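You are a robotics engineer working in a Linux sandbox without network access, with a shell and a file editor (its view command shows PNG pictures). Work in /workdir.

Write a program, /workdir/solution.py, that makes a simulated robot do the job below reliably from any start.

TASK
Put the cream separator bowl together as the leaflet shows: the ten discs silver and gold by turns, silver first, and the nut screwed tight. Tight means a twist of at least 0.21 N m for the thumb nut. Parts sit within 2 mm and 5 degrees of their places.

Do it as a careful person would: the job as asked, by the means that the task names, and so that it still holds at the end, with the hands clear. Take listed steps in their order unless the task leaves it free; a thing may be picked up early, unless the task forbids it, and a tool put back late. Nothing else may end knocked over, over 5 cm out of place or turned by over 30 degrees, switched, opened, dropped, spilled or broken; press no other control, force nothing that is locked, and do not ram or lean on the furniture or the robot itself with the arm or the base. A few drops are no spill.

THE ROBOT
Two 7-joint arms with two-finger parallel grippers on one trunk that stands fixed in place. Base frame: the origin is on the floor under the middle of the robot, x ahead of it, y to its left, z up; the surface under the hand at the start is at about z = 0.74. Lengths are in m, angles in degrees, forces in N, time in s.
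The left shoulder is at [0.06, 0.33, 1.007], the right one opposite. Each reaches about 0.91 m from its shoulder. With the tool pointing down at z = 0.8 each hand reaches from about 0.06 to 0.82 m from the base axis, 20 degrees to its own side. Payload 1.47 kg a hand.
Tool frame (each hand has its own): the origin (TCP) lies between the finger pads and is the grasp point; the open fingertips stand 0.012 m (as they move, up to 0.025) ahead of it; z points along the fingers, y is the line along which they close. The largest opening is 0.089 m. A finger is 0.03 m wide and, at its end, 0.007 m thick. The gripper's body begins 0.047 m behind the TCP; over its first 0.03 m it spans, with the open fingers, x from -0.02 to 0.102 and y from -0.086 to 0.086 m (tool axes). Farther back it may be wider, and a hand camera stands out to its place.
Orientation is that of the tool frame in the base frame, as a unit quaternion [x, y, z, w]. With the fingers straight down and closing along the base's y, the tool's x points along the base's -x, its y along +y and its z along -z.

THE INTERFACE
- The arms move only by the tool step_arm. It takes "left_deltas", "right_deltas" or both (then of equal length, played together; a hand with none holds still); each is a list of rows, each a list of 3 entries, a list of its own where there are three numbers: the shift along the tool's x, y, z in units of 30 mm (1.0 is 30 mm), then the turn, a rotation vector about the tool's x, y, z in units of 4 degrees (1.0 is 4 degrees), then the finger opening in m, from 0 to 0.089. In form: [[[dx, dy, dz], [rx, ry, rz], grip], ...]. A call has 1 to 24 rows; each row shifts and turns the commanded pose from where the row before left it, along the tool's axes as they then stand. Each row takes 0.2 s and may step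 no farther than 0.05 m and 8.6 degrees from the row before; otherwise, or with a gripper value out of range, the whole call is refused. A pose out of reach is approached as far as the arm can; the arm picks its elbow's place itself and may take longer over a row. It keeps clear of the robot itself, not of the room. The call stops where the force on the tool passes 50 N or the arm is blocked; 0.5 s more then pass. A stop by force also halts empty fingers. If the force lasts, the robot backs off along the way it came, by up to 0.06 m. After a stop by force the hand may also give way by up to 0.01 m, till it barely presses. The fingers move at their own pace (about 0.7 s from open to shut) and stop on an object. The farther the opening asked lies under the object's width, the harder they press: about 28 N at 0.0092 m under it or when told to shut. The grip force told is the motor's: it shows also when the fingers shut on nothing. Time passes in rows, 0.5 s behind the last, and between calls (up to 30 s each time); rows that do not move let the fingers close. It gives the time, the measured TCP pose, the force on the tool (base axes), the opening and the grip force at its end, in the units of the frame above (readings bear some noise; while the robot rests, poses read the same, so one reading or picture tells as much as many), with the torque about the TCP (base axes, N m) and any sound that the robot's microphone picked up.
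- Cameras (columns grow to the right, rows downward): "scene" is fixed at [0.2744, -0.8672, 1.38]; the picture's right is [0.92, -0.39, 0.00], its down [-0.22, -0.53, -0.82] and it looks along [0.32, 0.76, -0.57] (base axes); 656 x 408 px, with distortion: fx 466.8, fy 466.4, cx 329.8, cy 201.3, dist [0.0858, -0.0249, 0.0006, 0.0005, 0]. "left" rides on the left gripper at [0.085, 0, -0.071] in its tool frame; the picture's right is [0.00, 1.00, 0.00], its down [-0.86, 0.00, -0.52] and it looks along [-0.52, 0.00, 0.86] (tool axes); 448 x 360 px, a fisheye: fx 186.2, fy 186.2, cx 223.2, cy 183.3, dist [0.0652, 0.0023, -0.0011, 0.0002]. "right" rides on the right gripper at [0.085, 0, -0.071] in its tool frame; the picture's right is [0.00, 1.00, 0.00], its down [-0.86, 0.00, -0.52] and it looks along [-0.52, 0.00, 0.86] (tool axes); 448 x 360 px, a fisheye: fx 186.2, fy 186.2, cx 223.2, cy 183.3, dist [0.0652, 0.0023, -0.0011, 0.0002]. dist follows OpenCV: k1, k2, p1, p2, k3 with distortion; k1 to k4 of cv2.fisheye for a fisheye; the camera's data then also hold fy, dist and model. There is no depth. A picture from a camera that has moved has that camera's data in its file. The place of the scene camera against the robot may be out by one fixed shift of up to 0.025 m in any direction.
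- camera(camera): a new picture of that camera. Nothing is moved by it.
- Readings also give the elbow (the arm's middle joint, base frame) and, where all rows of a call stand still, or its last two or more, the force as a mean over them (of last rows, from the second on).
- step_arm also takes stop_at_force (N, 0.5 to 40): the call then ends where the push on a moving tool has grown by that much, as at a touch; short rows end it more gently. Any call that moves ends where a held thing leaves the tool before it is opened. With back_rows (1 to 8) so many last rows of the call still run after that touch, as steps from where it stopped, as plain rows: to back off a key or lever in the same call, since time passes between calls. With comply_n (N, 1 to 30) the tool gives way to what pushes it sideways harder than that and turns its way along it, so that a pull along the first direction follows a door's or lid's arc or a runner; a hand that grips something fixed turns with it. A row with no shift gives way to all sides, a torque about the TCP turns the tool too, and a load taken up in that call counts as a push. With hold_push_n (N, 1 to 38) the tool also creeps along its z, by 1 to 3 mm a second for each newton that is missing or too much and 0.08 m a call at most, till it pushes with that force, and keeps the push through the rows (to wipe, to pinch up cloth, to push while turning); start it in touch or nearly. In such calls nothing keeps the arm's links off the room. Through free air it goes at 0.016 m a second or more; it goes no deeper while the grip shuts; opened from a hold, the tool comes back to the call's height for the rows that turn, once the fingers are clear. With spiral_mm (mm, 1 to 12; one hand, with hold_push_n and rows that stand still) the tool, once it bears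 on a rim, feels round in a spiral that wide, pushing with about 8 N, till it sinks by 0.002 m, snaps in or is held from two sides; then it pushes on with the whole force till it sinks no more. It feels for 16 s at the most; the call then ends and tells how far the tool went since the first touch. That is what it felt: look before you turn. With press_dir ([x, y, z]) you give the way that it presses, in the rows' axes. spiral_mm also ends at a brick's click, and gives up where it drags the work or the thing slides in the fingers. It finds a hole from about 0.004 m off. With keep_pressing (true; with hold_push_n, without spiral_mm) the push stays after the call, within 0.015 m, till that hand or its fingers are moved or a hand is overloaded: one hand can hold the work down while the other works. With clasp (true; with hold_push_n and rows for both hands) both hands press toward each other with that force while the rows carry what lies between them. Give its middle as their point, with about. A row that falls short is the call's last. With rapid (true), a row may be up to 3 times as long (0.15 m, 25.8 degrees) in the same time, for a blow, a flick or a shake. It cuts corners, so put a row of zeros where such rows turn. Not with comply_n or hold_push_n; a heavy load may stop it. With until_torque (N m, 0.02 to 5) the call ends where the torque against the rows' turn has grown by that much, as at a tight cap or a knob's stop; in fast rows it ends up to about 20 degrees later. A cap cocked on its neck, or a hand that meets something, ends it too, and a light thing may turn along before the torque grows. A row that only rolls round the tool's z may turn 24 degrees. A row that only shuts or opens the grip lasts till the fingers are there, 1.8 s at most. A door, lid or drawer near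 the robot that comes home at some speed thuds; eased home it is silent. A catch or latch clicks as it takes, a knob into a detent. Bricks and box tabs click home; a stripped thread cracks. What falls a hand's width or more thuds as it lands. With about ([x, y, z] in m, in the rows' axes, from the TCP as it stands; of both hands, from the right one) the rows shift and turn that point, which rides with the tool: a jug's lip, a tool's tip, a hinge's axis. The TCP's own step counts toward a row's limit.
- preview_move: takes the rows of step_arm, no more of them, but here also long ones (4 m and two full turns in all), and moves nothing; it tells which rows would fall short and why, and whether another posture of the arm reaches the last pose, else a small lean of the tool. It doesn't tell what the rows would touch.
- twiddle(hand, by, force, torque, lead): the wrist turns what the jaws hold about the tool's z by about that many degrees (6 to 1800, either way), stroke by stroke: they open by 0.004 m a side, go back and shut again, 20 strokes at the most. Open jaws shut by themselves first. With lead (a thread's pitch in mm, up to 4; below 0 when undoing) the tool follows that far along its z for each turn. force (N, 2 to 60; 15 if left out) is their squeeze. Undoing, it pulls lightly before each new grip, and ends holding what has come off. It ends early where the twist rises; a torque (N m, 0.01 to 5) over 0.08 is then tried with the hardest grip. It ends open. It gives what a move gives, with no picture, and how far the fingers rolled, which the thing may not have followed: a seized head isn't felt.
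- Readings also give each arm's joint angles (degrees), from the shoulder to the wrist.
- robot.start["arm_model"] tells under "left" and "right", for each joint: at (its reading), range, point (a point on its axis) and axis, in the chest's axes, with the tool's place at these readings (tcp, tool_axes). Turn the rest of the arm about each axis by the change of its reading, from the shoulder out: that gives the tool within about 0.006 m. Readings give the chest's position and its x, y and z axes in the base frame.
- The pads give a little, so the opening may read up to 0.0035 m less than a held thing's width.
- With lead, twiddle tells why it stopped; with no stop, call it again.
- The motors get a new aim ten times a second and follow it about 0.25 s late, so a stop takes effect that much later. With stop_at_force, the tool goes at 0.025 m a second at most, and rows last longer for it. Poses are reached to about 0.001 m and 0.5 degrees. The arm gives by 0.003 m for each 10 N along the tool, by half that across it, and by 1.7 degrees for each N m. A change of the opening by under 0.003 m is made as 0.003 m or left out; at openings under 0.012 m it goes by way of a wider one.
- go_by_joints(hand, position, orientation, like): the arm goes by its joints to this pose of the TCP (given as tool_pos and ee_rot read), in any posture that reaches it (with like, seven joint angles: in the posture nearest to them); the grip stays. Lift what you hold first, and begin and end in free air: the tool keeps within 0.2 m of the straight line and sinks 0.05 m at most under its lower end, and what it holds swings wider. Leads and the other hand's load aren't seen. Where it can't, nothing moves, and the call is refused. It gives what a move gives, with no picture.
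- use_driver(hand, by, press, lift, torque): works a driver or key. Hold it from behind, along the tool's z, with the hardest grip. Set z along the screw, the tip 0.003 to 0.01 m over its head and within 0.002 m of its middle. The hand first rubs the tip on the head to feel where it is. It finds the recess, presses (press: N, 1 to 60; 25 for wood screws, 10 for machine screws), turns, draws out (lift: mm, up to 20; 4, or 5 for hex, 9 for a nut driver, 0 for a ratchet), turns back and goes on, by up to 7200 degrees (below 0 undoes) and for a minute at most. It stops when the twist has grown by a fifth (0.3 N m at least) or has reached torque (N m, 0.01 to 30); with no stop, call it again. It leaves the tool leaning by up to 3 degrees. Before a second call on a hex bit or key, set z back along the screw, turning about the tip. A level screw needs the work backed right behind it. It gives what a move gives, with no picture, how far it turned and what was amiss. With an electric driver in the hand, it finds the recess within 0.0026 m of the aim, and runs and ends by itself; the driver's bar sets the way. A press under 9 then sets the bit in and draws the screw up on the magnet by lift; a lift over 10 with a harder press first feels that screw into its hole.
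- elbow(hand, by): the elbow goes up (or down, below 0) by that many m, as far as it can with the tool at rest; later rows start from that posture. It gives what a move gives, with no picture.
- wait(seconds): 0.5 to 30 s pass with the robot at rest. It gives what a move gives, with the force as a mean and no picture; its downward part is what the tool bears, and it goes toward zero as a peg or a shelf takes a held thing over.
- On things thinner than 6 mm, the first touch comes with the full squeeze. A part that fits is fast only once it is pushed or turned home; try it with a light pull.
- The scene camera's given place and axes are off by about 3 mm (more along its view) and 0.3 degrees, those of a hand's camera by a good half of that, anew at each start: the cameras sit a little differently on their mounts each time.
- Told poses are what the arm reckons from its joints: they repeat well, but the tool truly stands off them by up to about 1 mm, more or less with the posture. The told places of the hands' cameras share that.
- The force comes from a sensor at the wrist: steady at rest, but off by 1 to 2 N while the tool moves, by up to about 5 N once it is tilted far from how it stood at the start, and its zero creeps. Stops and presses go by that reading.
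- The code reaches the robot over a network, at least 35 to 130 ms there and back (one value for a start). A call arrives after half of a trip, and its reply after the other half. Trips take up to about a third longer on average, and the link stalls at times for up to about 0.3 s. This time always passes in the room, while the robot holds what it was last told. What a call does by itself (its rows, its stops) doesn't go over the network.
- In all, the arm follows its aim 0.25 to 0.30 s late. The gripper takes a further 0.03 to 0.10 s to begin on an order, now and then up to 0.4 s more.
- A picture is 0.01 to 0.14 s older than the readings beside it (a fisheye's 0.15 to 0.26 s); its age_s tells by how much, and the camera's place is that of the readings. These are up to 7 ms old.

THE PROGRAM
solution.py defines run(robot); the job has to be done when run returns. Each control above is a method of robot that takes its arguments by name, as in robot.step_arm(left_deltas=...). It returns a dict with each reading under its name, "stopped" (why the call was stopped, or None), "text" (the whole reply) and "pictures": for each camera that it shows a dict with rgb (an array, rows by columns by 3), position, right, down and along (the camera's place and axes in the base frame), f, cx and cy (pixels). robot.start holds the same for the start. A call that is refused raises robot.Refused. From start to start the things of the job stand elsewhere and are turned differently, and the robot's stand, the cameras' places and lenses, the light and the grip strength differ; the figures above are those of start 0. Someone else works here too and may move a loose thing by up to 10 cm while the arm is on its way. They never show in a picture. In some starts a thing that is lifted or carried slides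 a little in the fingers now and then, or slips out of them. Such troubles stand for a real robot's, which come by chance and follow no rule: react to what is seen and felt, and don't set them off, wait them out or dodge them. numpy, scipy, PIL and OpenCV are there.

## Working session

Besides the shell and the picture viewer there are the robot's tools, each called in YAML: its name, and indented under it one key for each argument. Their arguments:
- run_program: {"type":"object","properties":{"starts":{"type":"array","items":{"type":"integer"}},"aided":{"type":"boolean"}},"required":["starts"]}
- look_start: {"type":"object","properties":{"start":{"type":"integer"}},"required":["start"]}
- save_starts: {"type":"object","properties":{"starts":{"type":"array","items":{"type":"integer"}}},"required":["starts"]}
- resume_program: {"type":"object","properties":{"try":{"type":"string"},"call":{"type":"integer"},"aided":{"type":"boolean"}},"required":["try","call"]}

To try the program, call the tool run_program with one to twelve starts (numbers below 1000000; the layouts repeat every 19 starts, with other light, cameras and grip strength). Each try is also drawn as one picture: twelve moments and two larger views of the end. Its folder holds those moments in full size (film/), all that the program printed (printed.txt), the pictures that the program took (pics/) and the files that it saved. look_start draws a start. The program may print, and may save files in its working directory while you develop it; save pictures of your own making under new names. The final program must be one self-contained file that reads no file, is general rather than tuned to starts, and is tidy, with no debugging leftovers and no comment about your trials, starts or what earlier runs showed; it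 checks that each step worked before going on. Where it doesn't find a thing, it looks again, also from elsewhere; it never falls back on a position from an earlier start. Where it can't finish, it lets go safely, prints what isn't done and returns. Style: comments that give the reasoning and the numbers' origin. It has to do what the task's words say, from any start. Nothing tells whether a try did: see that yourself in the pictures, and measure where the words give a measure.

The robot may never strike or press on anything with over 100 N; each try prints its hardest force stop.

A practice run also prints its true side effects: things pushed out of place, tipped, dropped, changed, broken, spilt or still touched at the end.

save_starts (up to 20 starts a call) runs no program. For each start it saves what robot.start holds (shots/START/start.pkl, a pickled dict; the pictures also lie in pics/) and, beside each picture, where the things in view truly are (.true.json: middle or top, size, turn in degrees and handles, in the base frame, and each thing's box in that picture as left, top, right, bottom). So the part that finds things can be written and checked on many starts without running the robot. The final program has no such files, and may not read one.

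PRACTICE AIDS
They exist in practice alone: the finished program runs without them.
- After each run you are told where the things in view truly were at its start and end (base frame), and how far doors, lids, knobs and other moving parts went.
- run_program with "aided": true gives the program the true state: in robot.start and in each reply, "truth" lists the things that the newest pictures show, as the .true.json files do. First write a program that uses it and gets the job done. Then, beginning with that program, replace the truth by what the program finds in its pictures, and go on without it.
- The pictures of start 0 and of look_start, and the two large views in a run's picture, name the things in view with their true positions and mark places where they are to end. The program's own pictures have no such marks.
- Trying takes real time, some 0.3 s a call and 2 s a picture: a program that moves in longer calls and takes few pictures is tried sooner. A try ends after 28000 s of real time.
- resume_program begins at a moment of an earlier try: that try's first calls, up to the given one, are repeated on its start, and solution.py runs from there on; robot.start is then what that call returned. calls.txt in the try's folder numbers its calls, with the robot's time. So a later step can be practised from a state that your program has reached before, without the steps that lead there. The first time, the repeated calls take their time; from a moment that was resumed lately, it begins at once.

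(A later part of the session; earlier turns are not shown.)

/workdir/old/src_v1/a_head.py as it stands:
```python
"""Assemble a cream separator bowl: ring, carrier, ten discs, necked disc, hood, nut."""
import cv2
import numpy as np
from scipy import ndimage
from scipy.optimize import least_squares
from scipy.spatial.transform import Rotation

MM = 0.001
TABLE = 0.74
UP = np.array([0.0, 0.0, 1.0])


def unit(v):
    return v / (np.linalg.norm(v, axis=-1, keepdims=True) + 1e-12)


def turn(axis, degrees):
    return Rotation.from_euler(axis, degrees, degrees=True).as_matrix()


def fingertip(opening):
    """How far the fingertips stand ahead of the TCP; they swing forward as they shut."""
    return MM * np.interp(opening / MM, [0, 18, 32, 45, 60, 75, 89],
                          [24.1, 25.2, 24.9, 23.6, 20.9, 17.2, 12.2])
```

```bash
cd /workdir; grep '!!\|Error\|left the' runs/032_start51/log.txt | sed 's/  */ /g' | cut -c1-170
```

```text
[ 107 185.3] !! disc 0 0 0 0.01 touch z 0.7597 0.7 pressed 0.6 shut 0.0588 5.7 0.7615 lifted 0.0588 (0.789, 0)
[ 128 209.6] !! disc 0 0 1 0.01 touch z 0.7597 0.5 pressed 2.9 shut 0.0588 8.1 0.7614 lifted 0.0588 (0.788, 0)
[ 144 229.6] !! disc 0 0 2.5 0.01 touch z 0.7597 0.3 pressed 5.4 shut 0.0588 15.6 0.7614 lifted 0.0588 (0.786, 0)
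[ 165 253.2] !! disc 0 0 -1 0.01 touch z 0.7596 0.9 pressed -0.2 shut 0.0588 1.9 0.7617 lifted 0.0588 (0.789, 0)
[ 189 280.3] !! disc 0 0 0 0.004 touch z 0.7597 0.0 pressed 0.0 shut 0.0588 4.9 0.7614 lifted 0.0588 (0.789, 0)
[ 215 309.0] !! disc 0 0 1 0.003 touch z 0.7602 0.4 pressed 2.7 shut 0.0588 5.7 0.7614 lifted 0.0588 (0.788, 0)
[ 236 333.5] !! disc 10 -10 0 0.01 touch z 0.7621 0.1 pressed 0.1 shut 0.0588 3.4 0.7638 lifted 0.0588 (0.789, 0)
[ 257 357.7] !! disc 25 -11.5 0 0.01 touch z 0.7643 0.2 pressed 0.2 shut 0.0588 4.6 0.7657 lifted 0.0588 (0.789, 0)
[ 283 385.5] !! disc 35 -12 0 0.01 touch z 0.7648 0.2 pressed 0.3 shut 0.0588 3.0 0.7663 lifted 0.0588 (0.789, 0)
[ 304 409.9] !! disc 35 -13 1 0.01 touch z 0.7648 0.1 pressed 2.9 shut 0.0588 5.5 0.7661 lifted 0.0588 (0.788, 0)
[ 328 437.4] < left stopped in row 7 (left hand): the held thing left the tool; the commanded pose is now the measured one [] [0.3207, 0.1397, 0.8061] [0.4, 0.8, -0.1] 0.
[ 330 438.3] !! disc 45 -13 0 0.01 touch z 0.7646 0.3 pressed 0.3 shut 0.0588 4.3 0.7655 lifted 0.0496 (0.748, 0)
[ 371 496.8] !! ring 2.3 0.006 TRUE d=[ 0.6 -0.5 -0.2] tilt=1
[ 402 545.5] !! ring 3.3 0.006 TRUE d=[ 0.5 0.3 -0.9] tilt=1
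[ 424 568.8] !! ring 2.3 0.0052 TRUE d=[ 0.7 0.1 -0.7] tilt=0
[ 448 593.2] !! ring 3.3 0.0052 TRUE d=[ 0.4 0.2 -0.4] tilt=1
[ 475 620.1] !! ring 2.3 0.0056 TRUE d=[ 0.6 -0.5 -0.3] tilt=1
[ 504 649.3] !! ring 3.3 0.006 TRUE d=[ 0.6 -0.2 -0.7] tilt=2
[ 531 676.6] !! ring 2.3 0.006 TRUE d=[ 1.1 -0.2 -0.1] tilt=1
[ 558 705.0] !! ring 3.3 0.0064 TRUE d=[ 0.5 -0.2 -1.1] tilt=2
[ 583 730.8] !! ring 2.3 0.006 TRUE d=[ 0.8 0.3 -0.9] tilt=2
[ 600 749.9] !! ring 3.3 0.0064 TRUE d=[ 0. 0.1 -0.3] tilt=2
[ 624 775.7] !! ring 2.3 0.006 TRUE d=[ 0.9 -0.2 0. ] tilt=1
[ 646 799.2] !! ring 3.3 0.0064 TRUE d=[ 0.7 -0.1 -0.8] tilt=1
[ 670 824.1] !! ring 2.3 0.006 TRUE d=[ 0.9 -0.4 -0.4] tilt=2
[ 693 849.5] !! ring 3.3 0.0064 TRUE d=[ 0.5 0.3 -1.4] tilt=2
[ 720 877.5] !! ring 2.3 0.006 TRUE d=[ 0.8 -0.7 -0.3] tilt=2
[ 740 899.8] !! ring 3.3 0.006 TRUE d=[ 0.5 -0. -0.1] tilt=1
```

```bash
cd /workdir; wc -l src/*.py; cat src/a_head.py; cat mk.sh mkfinal.sh
```

```text
   44 src/a_head.py
  371 src/b_vision.py
  207 src/c_arm.py
  272 src/d_table.py
  569 src/e_job.py
 1463 total
"""Assemble a cream separator bowl: ring, carrier, ten discs, necked disc, hood, nut."""
import collections
import contextlib
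import copy
import itertools

import cv2
import numpy as np
from scipy import ndimage
from scipy.spatial.transform import Rotation

MM = 0.001
TABLE = 0.74
UP = np.array([0.0, 0.0, 1.0])


class Setback(Exception):
    """A step hasn't worked; the hands are emptied, the table is looked over and it is tried again."""


def unit(v):
    return v / (np.linalg.norm(v, axis=-1, keepdims=True) + 1e-12)


def turn(axis, degrees):
    return Rotation.from_euler(axis, degrees, degrees=True).as_matrix()


def angle(a, b):
    """Degrees between two directions."""
    return np.degrees(np.arccos(np.clip(a @ b, -1, 1)))


def swung(axes, a, b):
    """These axes after the least turn that takes direction a to b."""
    return Rotation.from_rotvec(unit(np.cross(a, b)) * angle(a, b), degrees=True).as_matrix() @ axes


def fingertip(opening):
    """How far the fingertips stand ahead of the TCP; they swing forward as they shut."""
    return MM * np.interp(opening / MM, [0, 18, 32, 45, 60, 75, 89],
                          [24.1, 25.2, 24.9, 23.6, 20.9, 17.2, 12.2])


#!/bin/sh
cd /workdir; cat src/[a-e]_*.py $1 dev/hook.py > solution.py; python -m pyflakes solution.py 2>/dev/null; python -c "import ast;ast.parse(open('solution.py').read())"
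#!/bin/sh
cd /workdir; cat src/[a-e]_*.py | grep -v '#D$' | python -c "import sys; sys.stdout.write(sys.stdin.read().rstrip()+'\n')" > solution.py; python -m pyflakes solution.py; python -c "import ast;ast.parse(open('solution.py').read())"; grep -n 'dbg\|truly\|stage(' solution.py; wc solution.py
```

```bash
cd /workdir; cat src/b_vision.py
```

```text
class Shape:
    """A solid of revolution, as (radius, height) pairs in mm from the middle of its foot.

    section: its cross-section, which tells what it hides of itself.
    circles, walls: the rims and the straight flanks that show as edges.
    skin: circles on its surface, where its colour is read.
    """

    def __init__(self, section, circles, walls, skin):
        self.section, self.circles, self.walls, self.skin = section, circles, walls, skin
        self.radius, self.height = np.max(section, axis=0) * MM
        solid = np.zeros((1400, 500), np.uint8)                  # 0.1 mm cells
        cv2.fillPoly(solid, [np.round(np.array(section) * 10).astype(np.int32)], 1)
        # Shaved by 0.5 mm, so that a point on the surface isn't hidden by that surface.
        self.solid = cv2.erode(solid, np.ones((11, 11), np.uint8), borderType=cv2.BORDER_REPLICATE)

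    def in_sight(self, points, eye):
        ray = points[:, None] + unit(eye - points)[:, None] * np.arange(1, 120, 1.0)[:, None]
        r = (10 * np.hypot(ray[..., 0], ray[..., 1])).astype(int)
        z = (10 * ray[..., 2]).astype(int)
        inside = (r < 500) & (z >= 0) & (z < 1400)
        return ~(self.solid[z.clip(0, 1399), r.clip(0, 499)] * inside).any(axis=1)

    def edges(self, eye, spacing):
        """Points and directions of the edges seen from eye (in the shape's frame, m)."""
        eye = eye / MM
        bearing, away = np.arctan2(eye[1], eye[0]), np.hypot(eye[0], eye[1])
        points, along = [], []
        for r, z in self.circles:
            n = max(8, int(2 * np.pi * r / spacing))
            a = bearing + (np.arange(n) + 0.5) * 2 * np.pi / n
            points.append(np.c_[r * np.cos(a), r * np.sin(a), np.full(n, z)])
            along.append(np.c_[-np.sin(a), np.cos(a), np.zeros(n)])
        for (r0, z0), (r1, z1) in self.walls:
            # A cone's outline lies where its surface runs along the line of sight.
            cosine = (r0 + (r1 - r0) / (z1 - z0) * (eye[2] - z0)) / (away + 1e-9)
            if abs(cosine) < 1:
                n = max(1, int(np.hypot(r1 - r0, z1 - z0) / spacing))
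                for a in bearing + np.arccos(cosine) * np.array([-1, 1]):
                    ends = np.array([[r * np.cos(a), r * np.sin(a), z] for r, z in ((r0, z0), (r1, z1))])
                    points.append(ends[0] + np.outer((np.arange(n) + 0.5) / n, ends[1] - ends[0]))
                    along.append(np.tile(unit(ends[1] - ends[0]), (n, 1)))
        points, along = np.vstack(points), np.vstack(along)
        seen = self.in_sight(points, eye)
        return points[seen] * MM, along[seen]

    def hull(self):
        """Points all over the shape, about 8 mm apart, to keep the hand away from."""
        corners = np.array(self.section, float)
        rims = [a + u * (b - a) for a, b in zip(corners, corners[1:])
                for u in np.arange(0, 1, 8 / np.linalg.norm(b - a))]
        return MM * np.array([(r * np.cos(a), r * np.sin(a), z) for r, z in rims
                              for a in np.arange(0, 2 * np.pi, 8 / max(r, 5))])

    def sag(self, axes):
        """How far its lowest point lies under the middle of its foot."""
        r, z = np.transpose(self.section) * MM
        return np.max(r * np.hypot(axes[0, 2], axes[1, 2]) - z * axes[2, 2])

    def surface(self, eye):
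        a = np.arange(24) * np.pi / 12
        points = np.vstack([np.c_[r * np.cos(a), r * np.sin(a), np.full(24, z)] for r, z in self.skin])
        return points[self.in_sight(points, eye / MM)] * MM


# The sizes are the parts' own, measured from close pictures taken all round them.
DISC = Shape(section=[(30, 0), (30, 2), (17, 17), (11, 17), (11, 15), (16, 15), (28, 0)],
             circles=[(29.9, 1.2), (17, 17), (10.9, 17)],
             walls=[((30, 2), (17, 17))],
             skin=[(26.5, 6), (21.5, 12), (14, 17), (22, 7.5)])
NECKED = Shape(section=[(32, 0), (32, 2), (18, 17), (13.4, 17), (13.4, 33), (11, 33), (11, 15), (17, 15), (30, 0)],
               circles=[(31.9, 0.7), (13.4, 17), (13.6, 33), (10.8, 33)],
               walls=[((32, 2), (18, 17)), ((13.3, 17), (13.3, 33))],
               skin=[(28, 6.5), (22, 13), (13.4, 26), (23.5, 7.5)])
CARRIER = Shape(section=[(30, 0), (30, 2), (17, 17), (10.3, 17), (10.3, 53), (8.5, 59), (6.1, 59), (6.1, 0)],
                circles=[(30, 1.4), (16.8, 16.8), (6.1, 58.8), (6.1, 0)],
                walls=[((30, 2), (17, 17)), ((10.3, 17), (10.3, 53))],
                skin=[(26, 7), (21, 13), (10.3, 35), (18, 0)])
HOOD = Shape(section=[(39, 0), (39, 35), (18, 59), (18, 71), (6, 71), (6, 68), (15, 68), (15, 58), (37, 34), (37, 0)],
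             circles=[(39, 0), (39.2, 34.7), (18.2, 58.5), (18.5, 69.2), (6.3, 70.6), (36.8, 0)],
             walls=[((39, 0), (39, 35)), ((39, 35), (18, 59)), ((18.2, 59), (18.2, 70))],
             skin=[(34, 41), (25, 51), (12, 71), (26, 46)])
NUT = Shape(section=[(15.6, 0), (15.6, 14), (6, 14), (6, 0)],
            circles=[(15.6, 0), (15.6, 13.7), (5.9, 13.8), (5.9, 0.2)],
            walls=[((15.6, 0), (15.6, 14))],
            skin=[(13, 14), (9.5, 14), (13, 0), (9.5, 0)])
RING = Shape(section=[(39, 0), (39, 3), (33, 3), (33, 0)],
             circles=[(39.3, 1.6), (32.8, 1.4)],
             walls=[],
             skin=[(36, 3)])
BASE = Shape(section=[(44, 22.5), (44, 46), (41, 46), (41, 36), (31, 36), (31, 38), (5.5, 38), (5.5, 126.2),
                      (0, 126.2), (0, 22.5)],
             circles=[(44.2, 46.2), (30.8, 37.3), (4.9, 126.2)],
             walls=[((5.5, 45), (5.6, 125))],
             skin=[(25, 38), (15, 38)])


class Picture:
    """A hand camera's picture, with the camera's place corrected by its measured mount."""

    def __init__(self, shot, tool, opening, mount, table_tone):
        self.rgb = np.asarray(shot["rgb"])
        self.focal = np.array([shot["f"], shot["fy"]])
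        self.centre = np.array([shot["cx"], shot["cy"]])
        self.dist = np.asarray(shot["dist"], float)
        self.tool = tool
        self.told_eye = np.asarray(shot["position"], float)
        self.told_axes = Rotation.from_matrix(np.c_[shot["right"], shot["down"], shot["along"]]).as_matrix()
        self.mount, self.table_tone = mount, table_tone
        self.remount()
        # Brightness and two colour differences: gold on wood differs in colour alone.
        r, g, b = np.moveaxis(cv2.GaussianBlur(self.rgb.astype(np.float32), (0, 0), 0.7), 2, 0)
        self.channels = np.dstack([(r + g + b) / 3, 1.2 * (r - g), 1.2 * (g - b)])
        self.free = self.free_of_hand(opening)
        # Edge direction as a double angle, saturating at a step of about a tenth of the local
        # brightness: sun patches and shade then count alike, and grain counts for nothing.
        gx = cv2.Sobel(self.channels, -1, 1, 0, scale=1 / 8)
        gy = cv2.Sobel(self.channels, -1, 0, 1, scale=1 / 8)
        xx, xy, yy = ((a * b).sum(axis=2) for a, b in ((gx, gx), (gx, gy), (gy, gy)))
        floor = 1.0 + 0.035 * cv2.GaussianBlur(self.channels[..., 0], (0, 0), 3)
        scale = self.free / (xx + yy + floor ** 2)
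        self.grain = np.dstack([(xx - yy) * scale, 2 * xy * scale, self.free]).astype(np.float32)

    def remount(self):
        self.eye = self.told_eye + self.told_axes @ self.mount[:3]
        self.axes = self.told_axes @ Rotation.from_rotvec(self.mount[3:]).as_matrix()

    def project(self, points):
        x, y, z = np.moveaxis((points - self.eye) @ self.axes, -1, 0)
        r = np.hypot(x, y) + 1e-12
        t = np.arctan2(r, z)
        t2, k = t * t, self.dist
        stretch = t * (1 + t2 * (k[0] + t2 * (k[1] + t2 * (k[2] + t2 * k[3])))) / r
        return np.stack([x * stretch, y * stretch], axis=-1) * self.focal + self.centre

    def free_of_hand(self, opening):
        """1 where the picture shows the room: inside the lens circle, and not the own hand."""
        free = np.zeros(self.rgb.shape[:2], np.uint8)
        cv2.circle(free, tuple(int(c) for c in self.centre), int(1.16 * self.focal[0]), 1, -1)
        half, tip = opening / 2, fingertip(opening)
        pad = [(x, half + y, tip - z) for x in (-0.016, 0.016)
               for y, z in ((-0.001, 0), (0.008, 0), (-0.001, 0.047), (0.013, 0.018), (0.016, 0.045))]
        link = [(x, y, z) for x in (-0.016, 0.016)
                for y, z in ((half + 0.002, tip - 0.04), (half + 0.022, tip - 0.036), (half / 2, -0.047), (0.075, -0.047))]
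        for piece in (np.array(piece) * [1, side, 1] for piece in (pad, link) for side in (-1, 1)):
            outline = cv2.convexHull(self.project(self.tool[0] + piece @ self.tool[1].T).astype(np.int32))
            cv2.fillConvexPoly(free, outline, 0)
        free[int(self.centre[1] + 0.58 * self.focal[1]):] = 0            # the gripper's body
        return cv2.erode(free, np.ones((3, 3), np.uint8), borderValue=0).astype(np.float32)

    @staticmethod
    def read(image, pixels):
        flat = pixels.reshape(-1, 2).astype(np.float32)
        rows = len(flat) // 1000 + 1                              # remap takes 32767 rows at most
        values = cv2.remap(image, np.resize(flat, (rows, 1000, 2)), None, cv2.INTER_LINEAR)
        return values.reshape((rows * 1000,) + image.shape[2:])[:len(flat)].reshape(pixels.shape[:-1] + image.shape[2:])

    def tones(self, points):
        """Log brightness, redness and yellowness at these points; not a number where they are hidden."""
        pixels = self.project(points)
        r, g, b = np.log(self.read(self.rgb, pixels) + 10.0).T
        return np.where(self.read(self.free, pixels)[:, None] > 0.99, np.c_[(r + g + b) / 3, r - g, g - b], np.nan)

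    def agreement(self, points, along):
        """Per edge point: how well the picture has an edge that runs this way (-1 to 1), and
        whether the point is in view."""
        pixels = self.project(points)
        tx, ty = np.moveaxis(unit(self.project(points + along * MM) - pixels), -1, 0)
        grain = self.read(self.grain, pixels)
        return grain[..., 0] * (ty * ty - tx * tx) - grain[..., 1] * 2 * tx * ty, grain[..., 2]

    def scores(self, shape, places, axes):
        """For each place of the shape: the share of its edges that is found, and the weight of
        that evidence, which falls with distance and with what is out of view."""
        score, weight = np.zeros(len(places)), np.zeros(len(places))
        eyes = (self.eye - places) @ axes
        distance = np.linalg.norm(eyes, axis=1)
        bearing = np.arctan2(eyes[:, 1], eyes[:, 0])
        steep = np.round(np.degrees(np.arcsin(eyes[:, 2] / distance)) / 6) * 6
        # Far places count only where they are in the picture and seen from over 30 degrees up.
        useful = (self.read(self.free, self.project(places)) > 0) & (self.eye[2] - places[:, 2] > 0.5 * distance)
        useful |= distance < 0.25
        for angle in np.unique(steep[useful]):
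            # The outline changes little within 6 degrees of steepness; the bearing only turns it.
            group = np.flatnonzero(useful & (steep == angle))
            eye = np.median(distance[group]) * turn("y", -angle)[:, 0]
            points, along = shape.edges(eye, spacing=6)
            spin = axes @ Rotation.from_rotvec(np.outer(bearing[group], UP)).as_matrix()
            spin = spin.transpose(0, 2, 1)
            found, seen = self.agreement(places[group, None] + points @ spin, along @ spin)
            score[group] = found.sum(axis=1) / (seen.sum(axis=1) + 1e-6)
            weight[group] = seen.mean(axis=1) ** 3 / distance[group] ** 2
        return score, weight

    def discount(self, shape, place, axes):
        """Strike out the edges of a known thing, so that they can't be taken for another's."""
        points, _ = shape.edges((self.eye - place) @ axes, spacing=1)
        for pixel in np.round(self.project(place + points @ axes.T)).astype(int).tolist():
            cv2.circle(self.grain, pixel, 1, (0, 0, 0), -1)


def match(shape, pictures, places, axes):
    """For each place, the share of the shape's edges that the pictures show."""
    total, weights = 0.0, 1.5                                     # a far, partial glimpse proves little
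    for picture in pictures:
        score, weight = picture.scores(shape, places, axes)
        total, weights = total + score * weight, weights + weight
    return total / weights


def search(shape, pictures, z, low, high, step, axes=np.eye(3), count=1):
    """The best places for a shape with its foot at height z, as (score, place, axes), best first."""
    x, y = np.meshgrid(np.arange(low[0], high[0], step), np.arange(low[1], high[1], step), indexing="ij")
    places = np.c_[x.ravel(), y.ravel(), np.full(x.size, z)]
    score = match(shape, pictures, places, axes)
    peaks = np.flatnonzero(score == ndimage.maximum_filter(score.reshape(x.shape), int(0.03 / step) | 1).ravel())
    return [(score[i], places[i], axes) for i in peaks[np.argsort(-score[peaks])][:count]]


def colour(shape, pictures, place, axes=np.eye(3)):
    """The tones of a shape's skin against the table's, which takes out each camera's exposure and
    colour cast. Highlights have the colour of the light, so only the darker half is read."""
    readings, weights = [np.zeros(3)], [1e-6]
    for picture in sorted(pictures, key=lambda picture: np.linalg.norm(picture.eye - place))[:4]:
        tones = picture.tones(place + shape.surface((picture.eye - place) @ axes) @ axes.T)
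        tones = tones[~np.isnan(tones[:, 0])]
        if len(tones) > 8:
            readings.append(np.median(tones[tones[:, 0] <= np.median(tones[:, 0])], axis=0) - picture.table_tone)
            weights.append(len(tones) / np.sum((picture.eye - place) ** 2) ** 2)
    return np.average(readings, axis=0, weights=weights)


def nearest_edges(picture, pixels, normals, reach):
    """Along each normal: the offset (px) of the strongest edge nearby, and its strength."""
    steps = np.arange(-reach - 1, reach + 1.01, 0.25)
    line = pixels[:, None] + normals[:, None] * steps[:, None]
    aside = (normals[:, ::-1] * [-1, 1])[:, None]
    profile = sum(picture.read(picture.channels, line + k * aside) for k in (-1, 0, 1)) / 3
    slope = np.linalg.norm(profile[:, 4:] - profile[:, :-4], axis=2)
    before, here, after = slope[:, :-2], slope[:, 1:-1], slope[:, 2:]
    steps = steps[3:-3]
    merit = here * (here >= after) * (here > before) * np.exp(-0.5 * (steps / reach) ** 2)
    best = np.arange(len(pixels)), merit.argmax(axis=1)
    bend = np.minimum(before[best] - 2 * here[best] + after[best], -1e-6)
    offset = steps[best[1]] + 0.25 * np.clip(0.5 * (before[best] - after[best]) / bend, -1, 1)
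    return offset, here[best] * (merit[best] > 0)


def fit(shape, pictures, place, axes=np.eye(3), slack=(5, 5, 0, 0), mount=None, reaches=(3, 2, 1.5, 1.5)):
    """Pull a shape onto its edges. Gives its place, its axes and the share of edges found.

    slack tells how far x, y, z (mm) and the tilt (degrees) may be off; 0 holds one fixed.
    With mount, that array is fitted too, within the stated errors of a hand camera.
    """
    spread = np.r_[np.array(slack[:3]) * MM, np.radians([slack[3]] * 2),
                   [0.0] * 6 if mount is None else [2 * MM] * 3 + [np.radians(0.15)] * 3]
    loose = np.flatnonzero(spread)
    x = np.zeros(11)                                              # in units of spread
    if mount is not None:
        x[5:] = mount / spread[5:]

    def pose(x):
        change = x * spread
        if mount is not None:
            mount[:] = change[5:]
            for picture in pictures:
                picture.remount()
        return place + change[:3], axes @ Rotation.from_rotvec([change[3], change[4], 0]).as_matrix()

    def misfit(x):
        at, turned = pose(x)
        return np.concatenate([((picture.project(at + points @ turned.T) - pixels) * normals).sum(axis=1)
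                               for picture, points, pixels, normals, _ in matches])

    for reach in reaches:
        at, turned = pose(x)
        matches = []
        for picture in pictures:
            points, along = shape.edges((picture.eye - at) @ turned, spacing=1.5)
            pixels = picture.project(at + points @ turned.T)
            seen = picture.read(picture.free, pixels) > 0.99
            if seen.any():
                points, along, pixels = points[seen], along[seen], pixels[seen]
                normals = unit(picture.project(at + (points + along * MM) @ turned.T) - pixels)[:, ::-1] * [-1, 1]
                offset, strength = nearest_edges(picture, pixels, normals, reach)
                matches.append((picture, points, pixels + normals * offset[:, None], normals,
                                np.clip(strength / 15, 0, 1) ** 2))
        if not matches:
            return at, turned, 0.0
        strength = np.concatenate([match[4] for match in matches])
        for _ in range(3):
            # Gauss-Newton with Cauchy weights. Neighbouring points share their errors, so each
            # counts as if it were 1 px off, though it is found to about a third of that.
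            error = misfit(x)
            slopes = np.stack([(misfit(x + 1e-3 * np.eye(11)[i]) - error) / 1e-3 for i in loose], axis=1)
            weighted = slopes.T * (strength / (1 + (error / (0.4 * reach)) ** 2))
            x[loose] -= np.linalg.solve(weighted @ slopes + np.eye(len(loose)), weighted @ error + x[loose])
    at, turned = pose(x)
    return at, turned, likeness(shape, pictures, at, turned)


def likeness(shape, pictures, place, axes):
    found = seen = 0.0
    for picture in pictures:
        points, along = shape.edges((picture.eye - place) @ axes, spacing=2)
        agree, free = picture.agreement(place + points @ axes.T, along @ axes.T)
        found, seen = found + agree.sum(), seen + free.sum()
    return found / (seen + 5)


class Mosaic:
    """The pictures laid together on level planes; things show sharp on the plane they lie in."""
    LOW, CELL, SIZE = np.array([0.15, -0.8]), 0.002, (500, 800)

    def __init__(self, pictures):
        self.pictures, self.planes = pictures, {}

    def plane(self, z):
        """Log brightness, which marks paper and pale wood; not a number where nothing was seen."""
        if z not in self.planes:
            points = np.dstack([self.LOW + self.CELL * np.moveaxis(np.indices(self.SIZE), 0, 2), np.full(self.SIZE, z)])
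            total = weights = 0
            for picture in self.pictures:
                pixels = picture.project(points)
                weight = picture.read(picture.free, pixels) / np.sum((points - picture.eye) ** 2, axis=2) ** 4
                total = total + weight * (np.log(picture.read(picture.channels, pixels)[..., 0] + 10) - picture.table_tone[0])
                weights = weights + weight
            self.planes[z] = (total / np.where(weights > 0, weights, np.nan)).astype(np.float32)
        return self.planes[z]

    def contrast(self, border, poses):
        """For each pose (x, y, yaw): how much of a border is brighter inside than outside."""
        cos, sin = np.cos(np.radians(poses[:, 2])), np.sin(np.radians(poses[:, 2]))
        total = np.zeros(len(poses))
        for inner, outer, height in border:
            inside, outside = (Picture.read(self.plane(TABLE + height), (np.c_[
                poses[:, 1] + sin * x + cos * y, poses[:, 0] + cos * x - sin * y] - self.LOW[::-1]) / self.CELL)
                for x, y in (inner, outer))
            total += np.nan_to_num(np.tanh((inside - outside) / 0.2))
        return total / len(border)

    def find(self, border, low, high, step):
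        """The best pose (x, y, yaw) between low and high, coarsely and then finely, and its score."""
        step = np.array(step)
        for _ in range(2):
            poses = np.stack(np.meshgrid(*map(np.arange, low, high + step / 2, step)), axis=-1).reshape(-1, 3)
            score = self.contrast(border, poses)
            best = poses[score.argmax()]
            low, high, step = best - 2 * step, best + 2 * step, step / 4
        # The best score is a plateau as wide as the gap between the samples: take its middle.
        return poses[score > score.max() - 0.03].mean(axis=0), score.max()


def border(corners, heights, gap, count):
    """Pairs of points inside and outside a chain of straight edges, whose inside is on the left."""
    pairs = []
    for a, b, za, zb in zip(np.array(corners), np.array(corners[1:]), heights, heights[1:]):
        left = gap * unit(b - a)[::-1] * [-1, 1]
        for u in (np.arange(count) + 0.5) / count:
            pairs.append((a + u * (b - a) + left, a + u * (b - a) - left, round(za + u * (zb - za), 2)))
    return pairs


# The leaflet is an A3 sheet that leans back by 27 degrees; its pose is that of its foot's middle,
# x pointing away from the robot. Only its lower part stands against the darker table.
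LEAFLET = border([(0.046, 0.21), (0, 0.21), (0, 0), (0, -0.21), (0.046, -0.21)], [0.09, 0, 0, 0, 0.09], 0.006, 6)
BOARD = border([(0.121, 0.077), (-0.121, 0.077), (-0.121, -0.077), (0.121, -0.077), (0.121, 0.077)], [0.01] * 5, 0.004, 8)
RAILS = (border([(0.04, 0.02), (-0.04, 0.02)], [0.016] * 2, 0.003, 12)
         + border([(-0.04, -0.02), (0.04, -0.02)], [0.016] * 2, 0.003, 12))
```

```bash
cd /workdir; cat src/c_arm.py
```

```text
DOWN = np.diag([-1.0, 1.0, -1.0])
WIDE_OPEN = 0.089
MIDLINE = -0.07          # y between the two hands' sides; off the middle, as a wall stands on the left
SLANT = 46               # degrees off the vertical; beyond, the wrist comes down among the parts


def attitude(yaw, lean=0.0):
    """Tool axes: fingers down and closing level; lean tips them toward the camera's side."""
    return turn("z", yaw) @ turn("y", lean) @ DOWN


def hand_boxes(opening):
    """The hand as boxes (low corner, high corner) in the tool frame, from its side views."""
    half, tip = opening / 2, fingertip(opening)
    finger = np.array([[(-0.016, half, tip - 0.014), (0.016, half + 0.008, tip)],
                       [(-0.016, half, tip - 0.055), (0.016, half + 0.015, tip - 0.012)],
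                       [(-0.016, half, -0.047), (0.016, half + 0.032, tip - 0.046)],
                       [(-0.016, 0.03, -0.085), (0.016, half * 0.8 + 0.054, -0.036)]])
    other = np.sort(finger * [1, -1, 1], axis=1)
    return np.vstack([finger, other, [[(-0.024, -0.054, -0.19), (0.03, 0.054, -0.047)],     # body
                                      [(-0.06, -0.02, -0.19), (0.0, 0.02, -0.075)],         # box on its back
                                      [(0.03, -0.017, -0.13), (0.112, 0.017, -0.055)]]])    # camera


def clearances(at, axes, opening, obstacles):
    """For each of the hand's boxes, the distance to the nearest obstacle point or to the table."""
    boxes = hand_boxes(opening)
    middles, halves = boxes.mean(axis=1), (boxes[:, 1] - boxes[:, 0]) / 2
    room = at[2] + middles @ axes[2] - halves @ np.abs(axes[2]) - TABLE
    room[[0, 4]] = 1.0                                            # fingertips may go down to the table
    near = (obstacles[np.linalg.norm(obstacles - at, axis=1) < 0.22] - at) @ axes
    if len(near):
        out = np.abs(near[:, None] - middles) - halves
        gaps = np.linalg.norm(out.clip(0), axis=2) + out.max(axis=2).clip(None, 0)
        room = np.minimum(room, gaps.min(axis=0))
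    return room


class Arm:
    """One arm, moved by poses. step_arm's rows are relative, so the commanded pose (aim) is tracked."""

    def __init__(self, robot, side):
        self.robot, self.side = robot, side
        self.sign = 1 if side == "left" else -1
        self.shoulder = np.array([0.06, 0.33 * self.sign, 1.007])
        self.home = np.array([0.42, MIDLINE + 0.41 * self.sign, 1.03])
        self.usual_yaw = -80 * self.sign                          # the camera on the outer side
        self.mount = np.zeros(6)                                  # the camera's error: shift, turn
        self.table_tone = np.zeros(3)                             # the table's colour in that camera
        self.spindle = None                                       # its x and y, as these joints reckon them
        self.load, self.grip = None, WIDE_OPEN
        self.read(robot.start)
        self.aim, self.aim_axes = self.at, self.axes

    def read(self, reply):
        self.at, quaternion, self.force, self.opening, self.joints = (
            np.array(reply[f"{self.side}_{name}"], float)
            for name in ("tool_pos", "ee_rot", "ft_force", "width", "joint angles"))
        self.axes = Rotation.from_quat(quaternion).as_matrix()
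        self.stopped = reply["stopped"] or ("out of reach" if "out of reach" in reply["text"] else None)

    def aim_here(self):
        """Take the measured pose for the commanded one. Axes read up to 0.5 degrees off their
        aim, which would send later moves astray, so they are taken only when clearly different."""
        self.aim = self.at
        if self.askew() > 1:
            self.aim_axes = self.axes

    def askew(self):
        return np.degrees(Rotation.from_matrix(self.axes.T @ self.aim_axes).magnitude())

    # What the arm can do

    def bearing(self, at):
        return np.degrees(np.arctan2(at[1] - self.shoulder[1], at[0] - self.shoulder[0]))

    def yaw(self, at, axes):
        """The hand's turn about the vertical, counted so that the last joint, whose stops lie
        either side of the arm's own bearing, never has to pass them."""
        _, _, z, w = Rotation.from_matrix(axes @ DOWN).as_quat()
        return self.bearing(at) + (np.degrees(2 * np.arctan2(z, w)) - self.bearing(at)) % 360

    def reaches(self, at, axes, spare=1.0):
        """The arm's model puts the wrist 0.247 m behind the TCP and 0.076 m off the tool's axis,
        and 0.649 m from the shoulder at full stretch; 0.02 m and 35 degrees of roll are spared.
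        Farther than 0.2 m on the other side, the other hand waits."""
        back = (self.shoulder - at) @ axes + [0, 0, 0.247]
        stretch = np.hypot(back[2], np.hypot(back[0], back[1]) - 0.076)
        return (0.2 < stretch < 0.649 - 0.02 * spare and (at[1] - MIDLINE) * self.sign > -0.2
                and abs(self.yaw(at, axes) - self.bearing(at) - 180) <= 180 - 35 * spare)

    def wound(self):
        """The arm picks its own elbow, which creeps outward from move to move, toward the wall and
        the shoulder's stops. The third joint reads 0 while the elbow is straight up."""
        return abs(self.joints[2]) > 15

    def yaws(self, start, end):
        """The yaws of two poses; a small turn is made the short way even at the stops."""
        yaw0, yaw1 = self.yaw(*start), self.yaw(*end)
        return yaw0, yaw1 - 360 * np.sign(yaw1 - yaw0) * (abs(yaw1 - yaw0) > 345)

    def path(self, start, end, shares):
        """Poses at these shares of the way from one pose to another."""
        yaw0, yaw1 = self.yaws(start, end)
        tilt = turn("z", -yaw0) @ start[1]
        change = Rotation.from_matrix(turn("z", -yaw1) @ end[1] @ tilt.T).as_rotvec()
        return [(start[0] + u * (end[0] - start[0]),
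                 turn("z", yaw0 + u * (yaw1 - yaw0)) @ Rotation.from_rotvec(u * change).as_matrix() @ tilt)
                for u in shares]

    # Moving

    def play(self, poses, **options):
        """One row to each pose, 24 rows a call, until a call is stopped."""
        for first in range(0, len(poses), 24):
            rows = []
            for at, axes in poses[first:first + 24]:
                rows.append([((at - self.aim) @ self.aim_axes / 0.03).tolist(),
                             (Rotation.from_matrix(self.aim_axes.T @ axes).as_rotvec(degrees=True) / 4).tolist(),
                             self.grip])
                self.aim, self.aim_axes = at, axes
            self.read(self.robot.step_arm(**{f"{self.side}_deltas": rows}, **options))
            # A part that has slipped out lets the jaws shut to the opening that they were told.
            if self.load and self.opening < self.load.width - 0.004:
                self.aim_here()
                raise Setback(f"the {self.load.kind.name} left the fingers")
            if self.stopped:
                break

    def pause(self, rows=1, **options):
        self.play([(self.aim, self.aim_axes)] * rows, **options)

    def jaws(self, grip):
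        self.grip = float(np.clip(grip, 0, WIDE_OPEN))
        self.pause()

    def move(self, at, axes=None, pace=0.045):
        """Go straight to a pose, at most pace m and 8 degrees a row, easing in and out."""
        at, axes = np.asarray(at, float), self.aim_axes if axes is None else axes
        for _ in range(3):
            swing = np.ptp(self.yaws((self.aim, self.aim_axes), (at, axes))) + angle(axes[:, 2], self.aim_axes[:, 2])
            count = int(1.5 * max(np.linalg.norm(at - self.aim) / pace, swing / 8)) + 1
            u = np.arange(1, count + 1) / count
            self.play(self.path((self.aim, self.aim_axes), (at, axes), u * u * (3 - 2 * u)))
            for _ in range(3):
                if self.stopped:
                    self.aim_here()
                    raise Setback(f"the {self.side} hand was held up: {self.stopped}")
                if np.linalg.norm(self.at - at) < 0.0025 and self.askew() <= 1.2:
                    return
                dbg("   lag", self.side, (self.at - self.aim) * 1000, self.askew(), self.joints)  #D
                before = self.joints
                self.pause(2)                                     # the arm lags where it swings its elbow round
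                if np.allclose(self.joints, before, atol=0.3):
                    break
            self.aim_here()
        raise Setback(f"the {self.side} hand didn't get where it was sent")

    def shift(self, by, **options):
        self.move(self.aim + by, **options)

    def feel(self, at, force=4, pace=0.005):
        """Go straight toward a place until so many newtons are felt, and tell whether they were.
        The wrist's reading wanders by 2 N on the move, so 4 N is the lightest sure touch."""
        start, way = self.aim, at - self.aim
        count = int(np.linalg.norm(way) / pace) + 1
        self.play([(start + way * (i + 1) / count, self.aim_axes) for i in range(count)], stop_at_force=force)
        if self.stopped:
            self.aim = start + unit(way) * ((self.at - start) @ unit(way))
        return bool(self.stopped)

    def feel_in(self):
        """Feel round for the hole under the held part, and push it down as far as it goes."""
        self.pause(4, hold_push_n=8, spiral_mm=4, press_dir=(-UP @ self.axes).tolist())
        self.aim_here()

    def settle(self, target, point=np.zeros(3)):
        """Bring a point that rides with the tool to the target; the joints stick by some 0.5 mm."""
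        for _ in range(5):
            error = target - (self.at + self.axes @ point)
            if np.hypot(error[0], error[1]) < 0.3 * MM and abs(error[2]) < 0.7 * MM:
                break
            self.shift(error * (0.6 if np.linalg.norm(error) < 2 * MM else 0.9))

    def go_home(self):
        """Go home by the joints, to a posture with the elbow up and every joint far from its stops."""
        roll = ((self.usual_yaw - self.bearing(self.home)) % 360 - 180) * self.sign
        axes = attitude(self.usual_yaw)
        like = [-self.sign * self.bearing(self.home), -10, 0, 120, 0, 70, roll]
        self.read(self.robot.go_by_joints(hand=self.side, position=self.home.tolist(), like=like,
                                          orientation=Rotation.from_matrix(axes).as_quat().tolist()))
        self.aim, self.aim_axes = self.home, axes
        if np.linalg.norm(self.at - self.home) > 0.003:
            self.aim_here()

    def twiddle(self, **options):
        self.read(self.robot.twiddle(hand=self.side, **options))
        self.aim_here()
        self.grip = min(float(self.opening), WIDE_OPEN)

    def look(self):
        """A picture is up to 0.26 s old and the arm 0.3 s late, so the hand first holds still."""
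        self.pause()
        shot = self.robot.camera(camera=self.side)["pictures"][self.side]
        return Picture(shot, (self.at, self.axes), self.opening, self.mount, self.table_tone)
```

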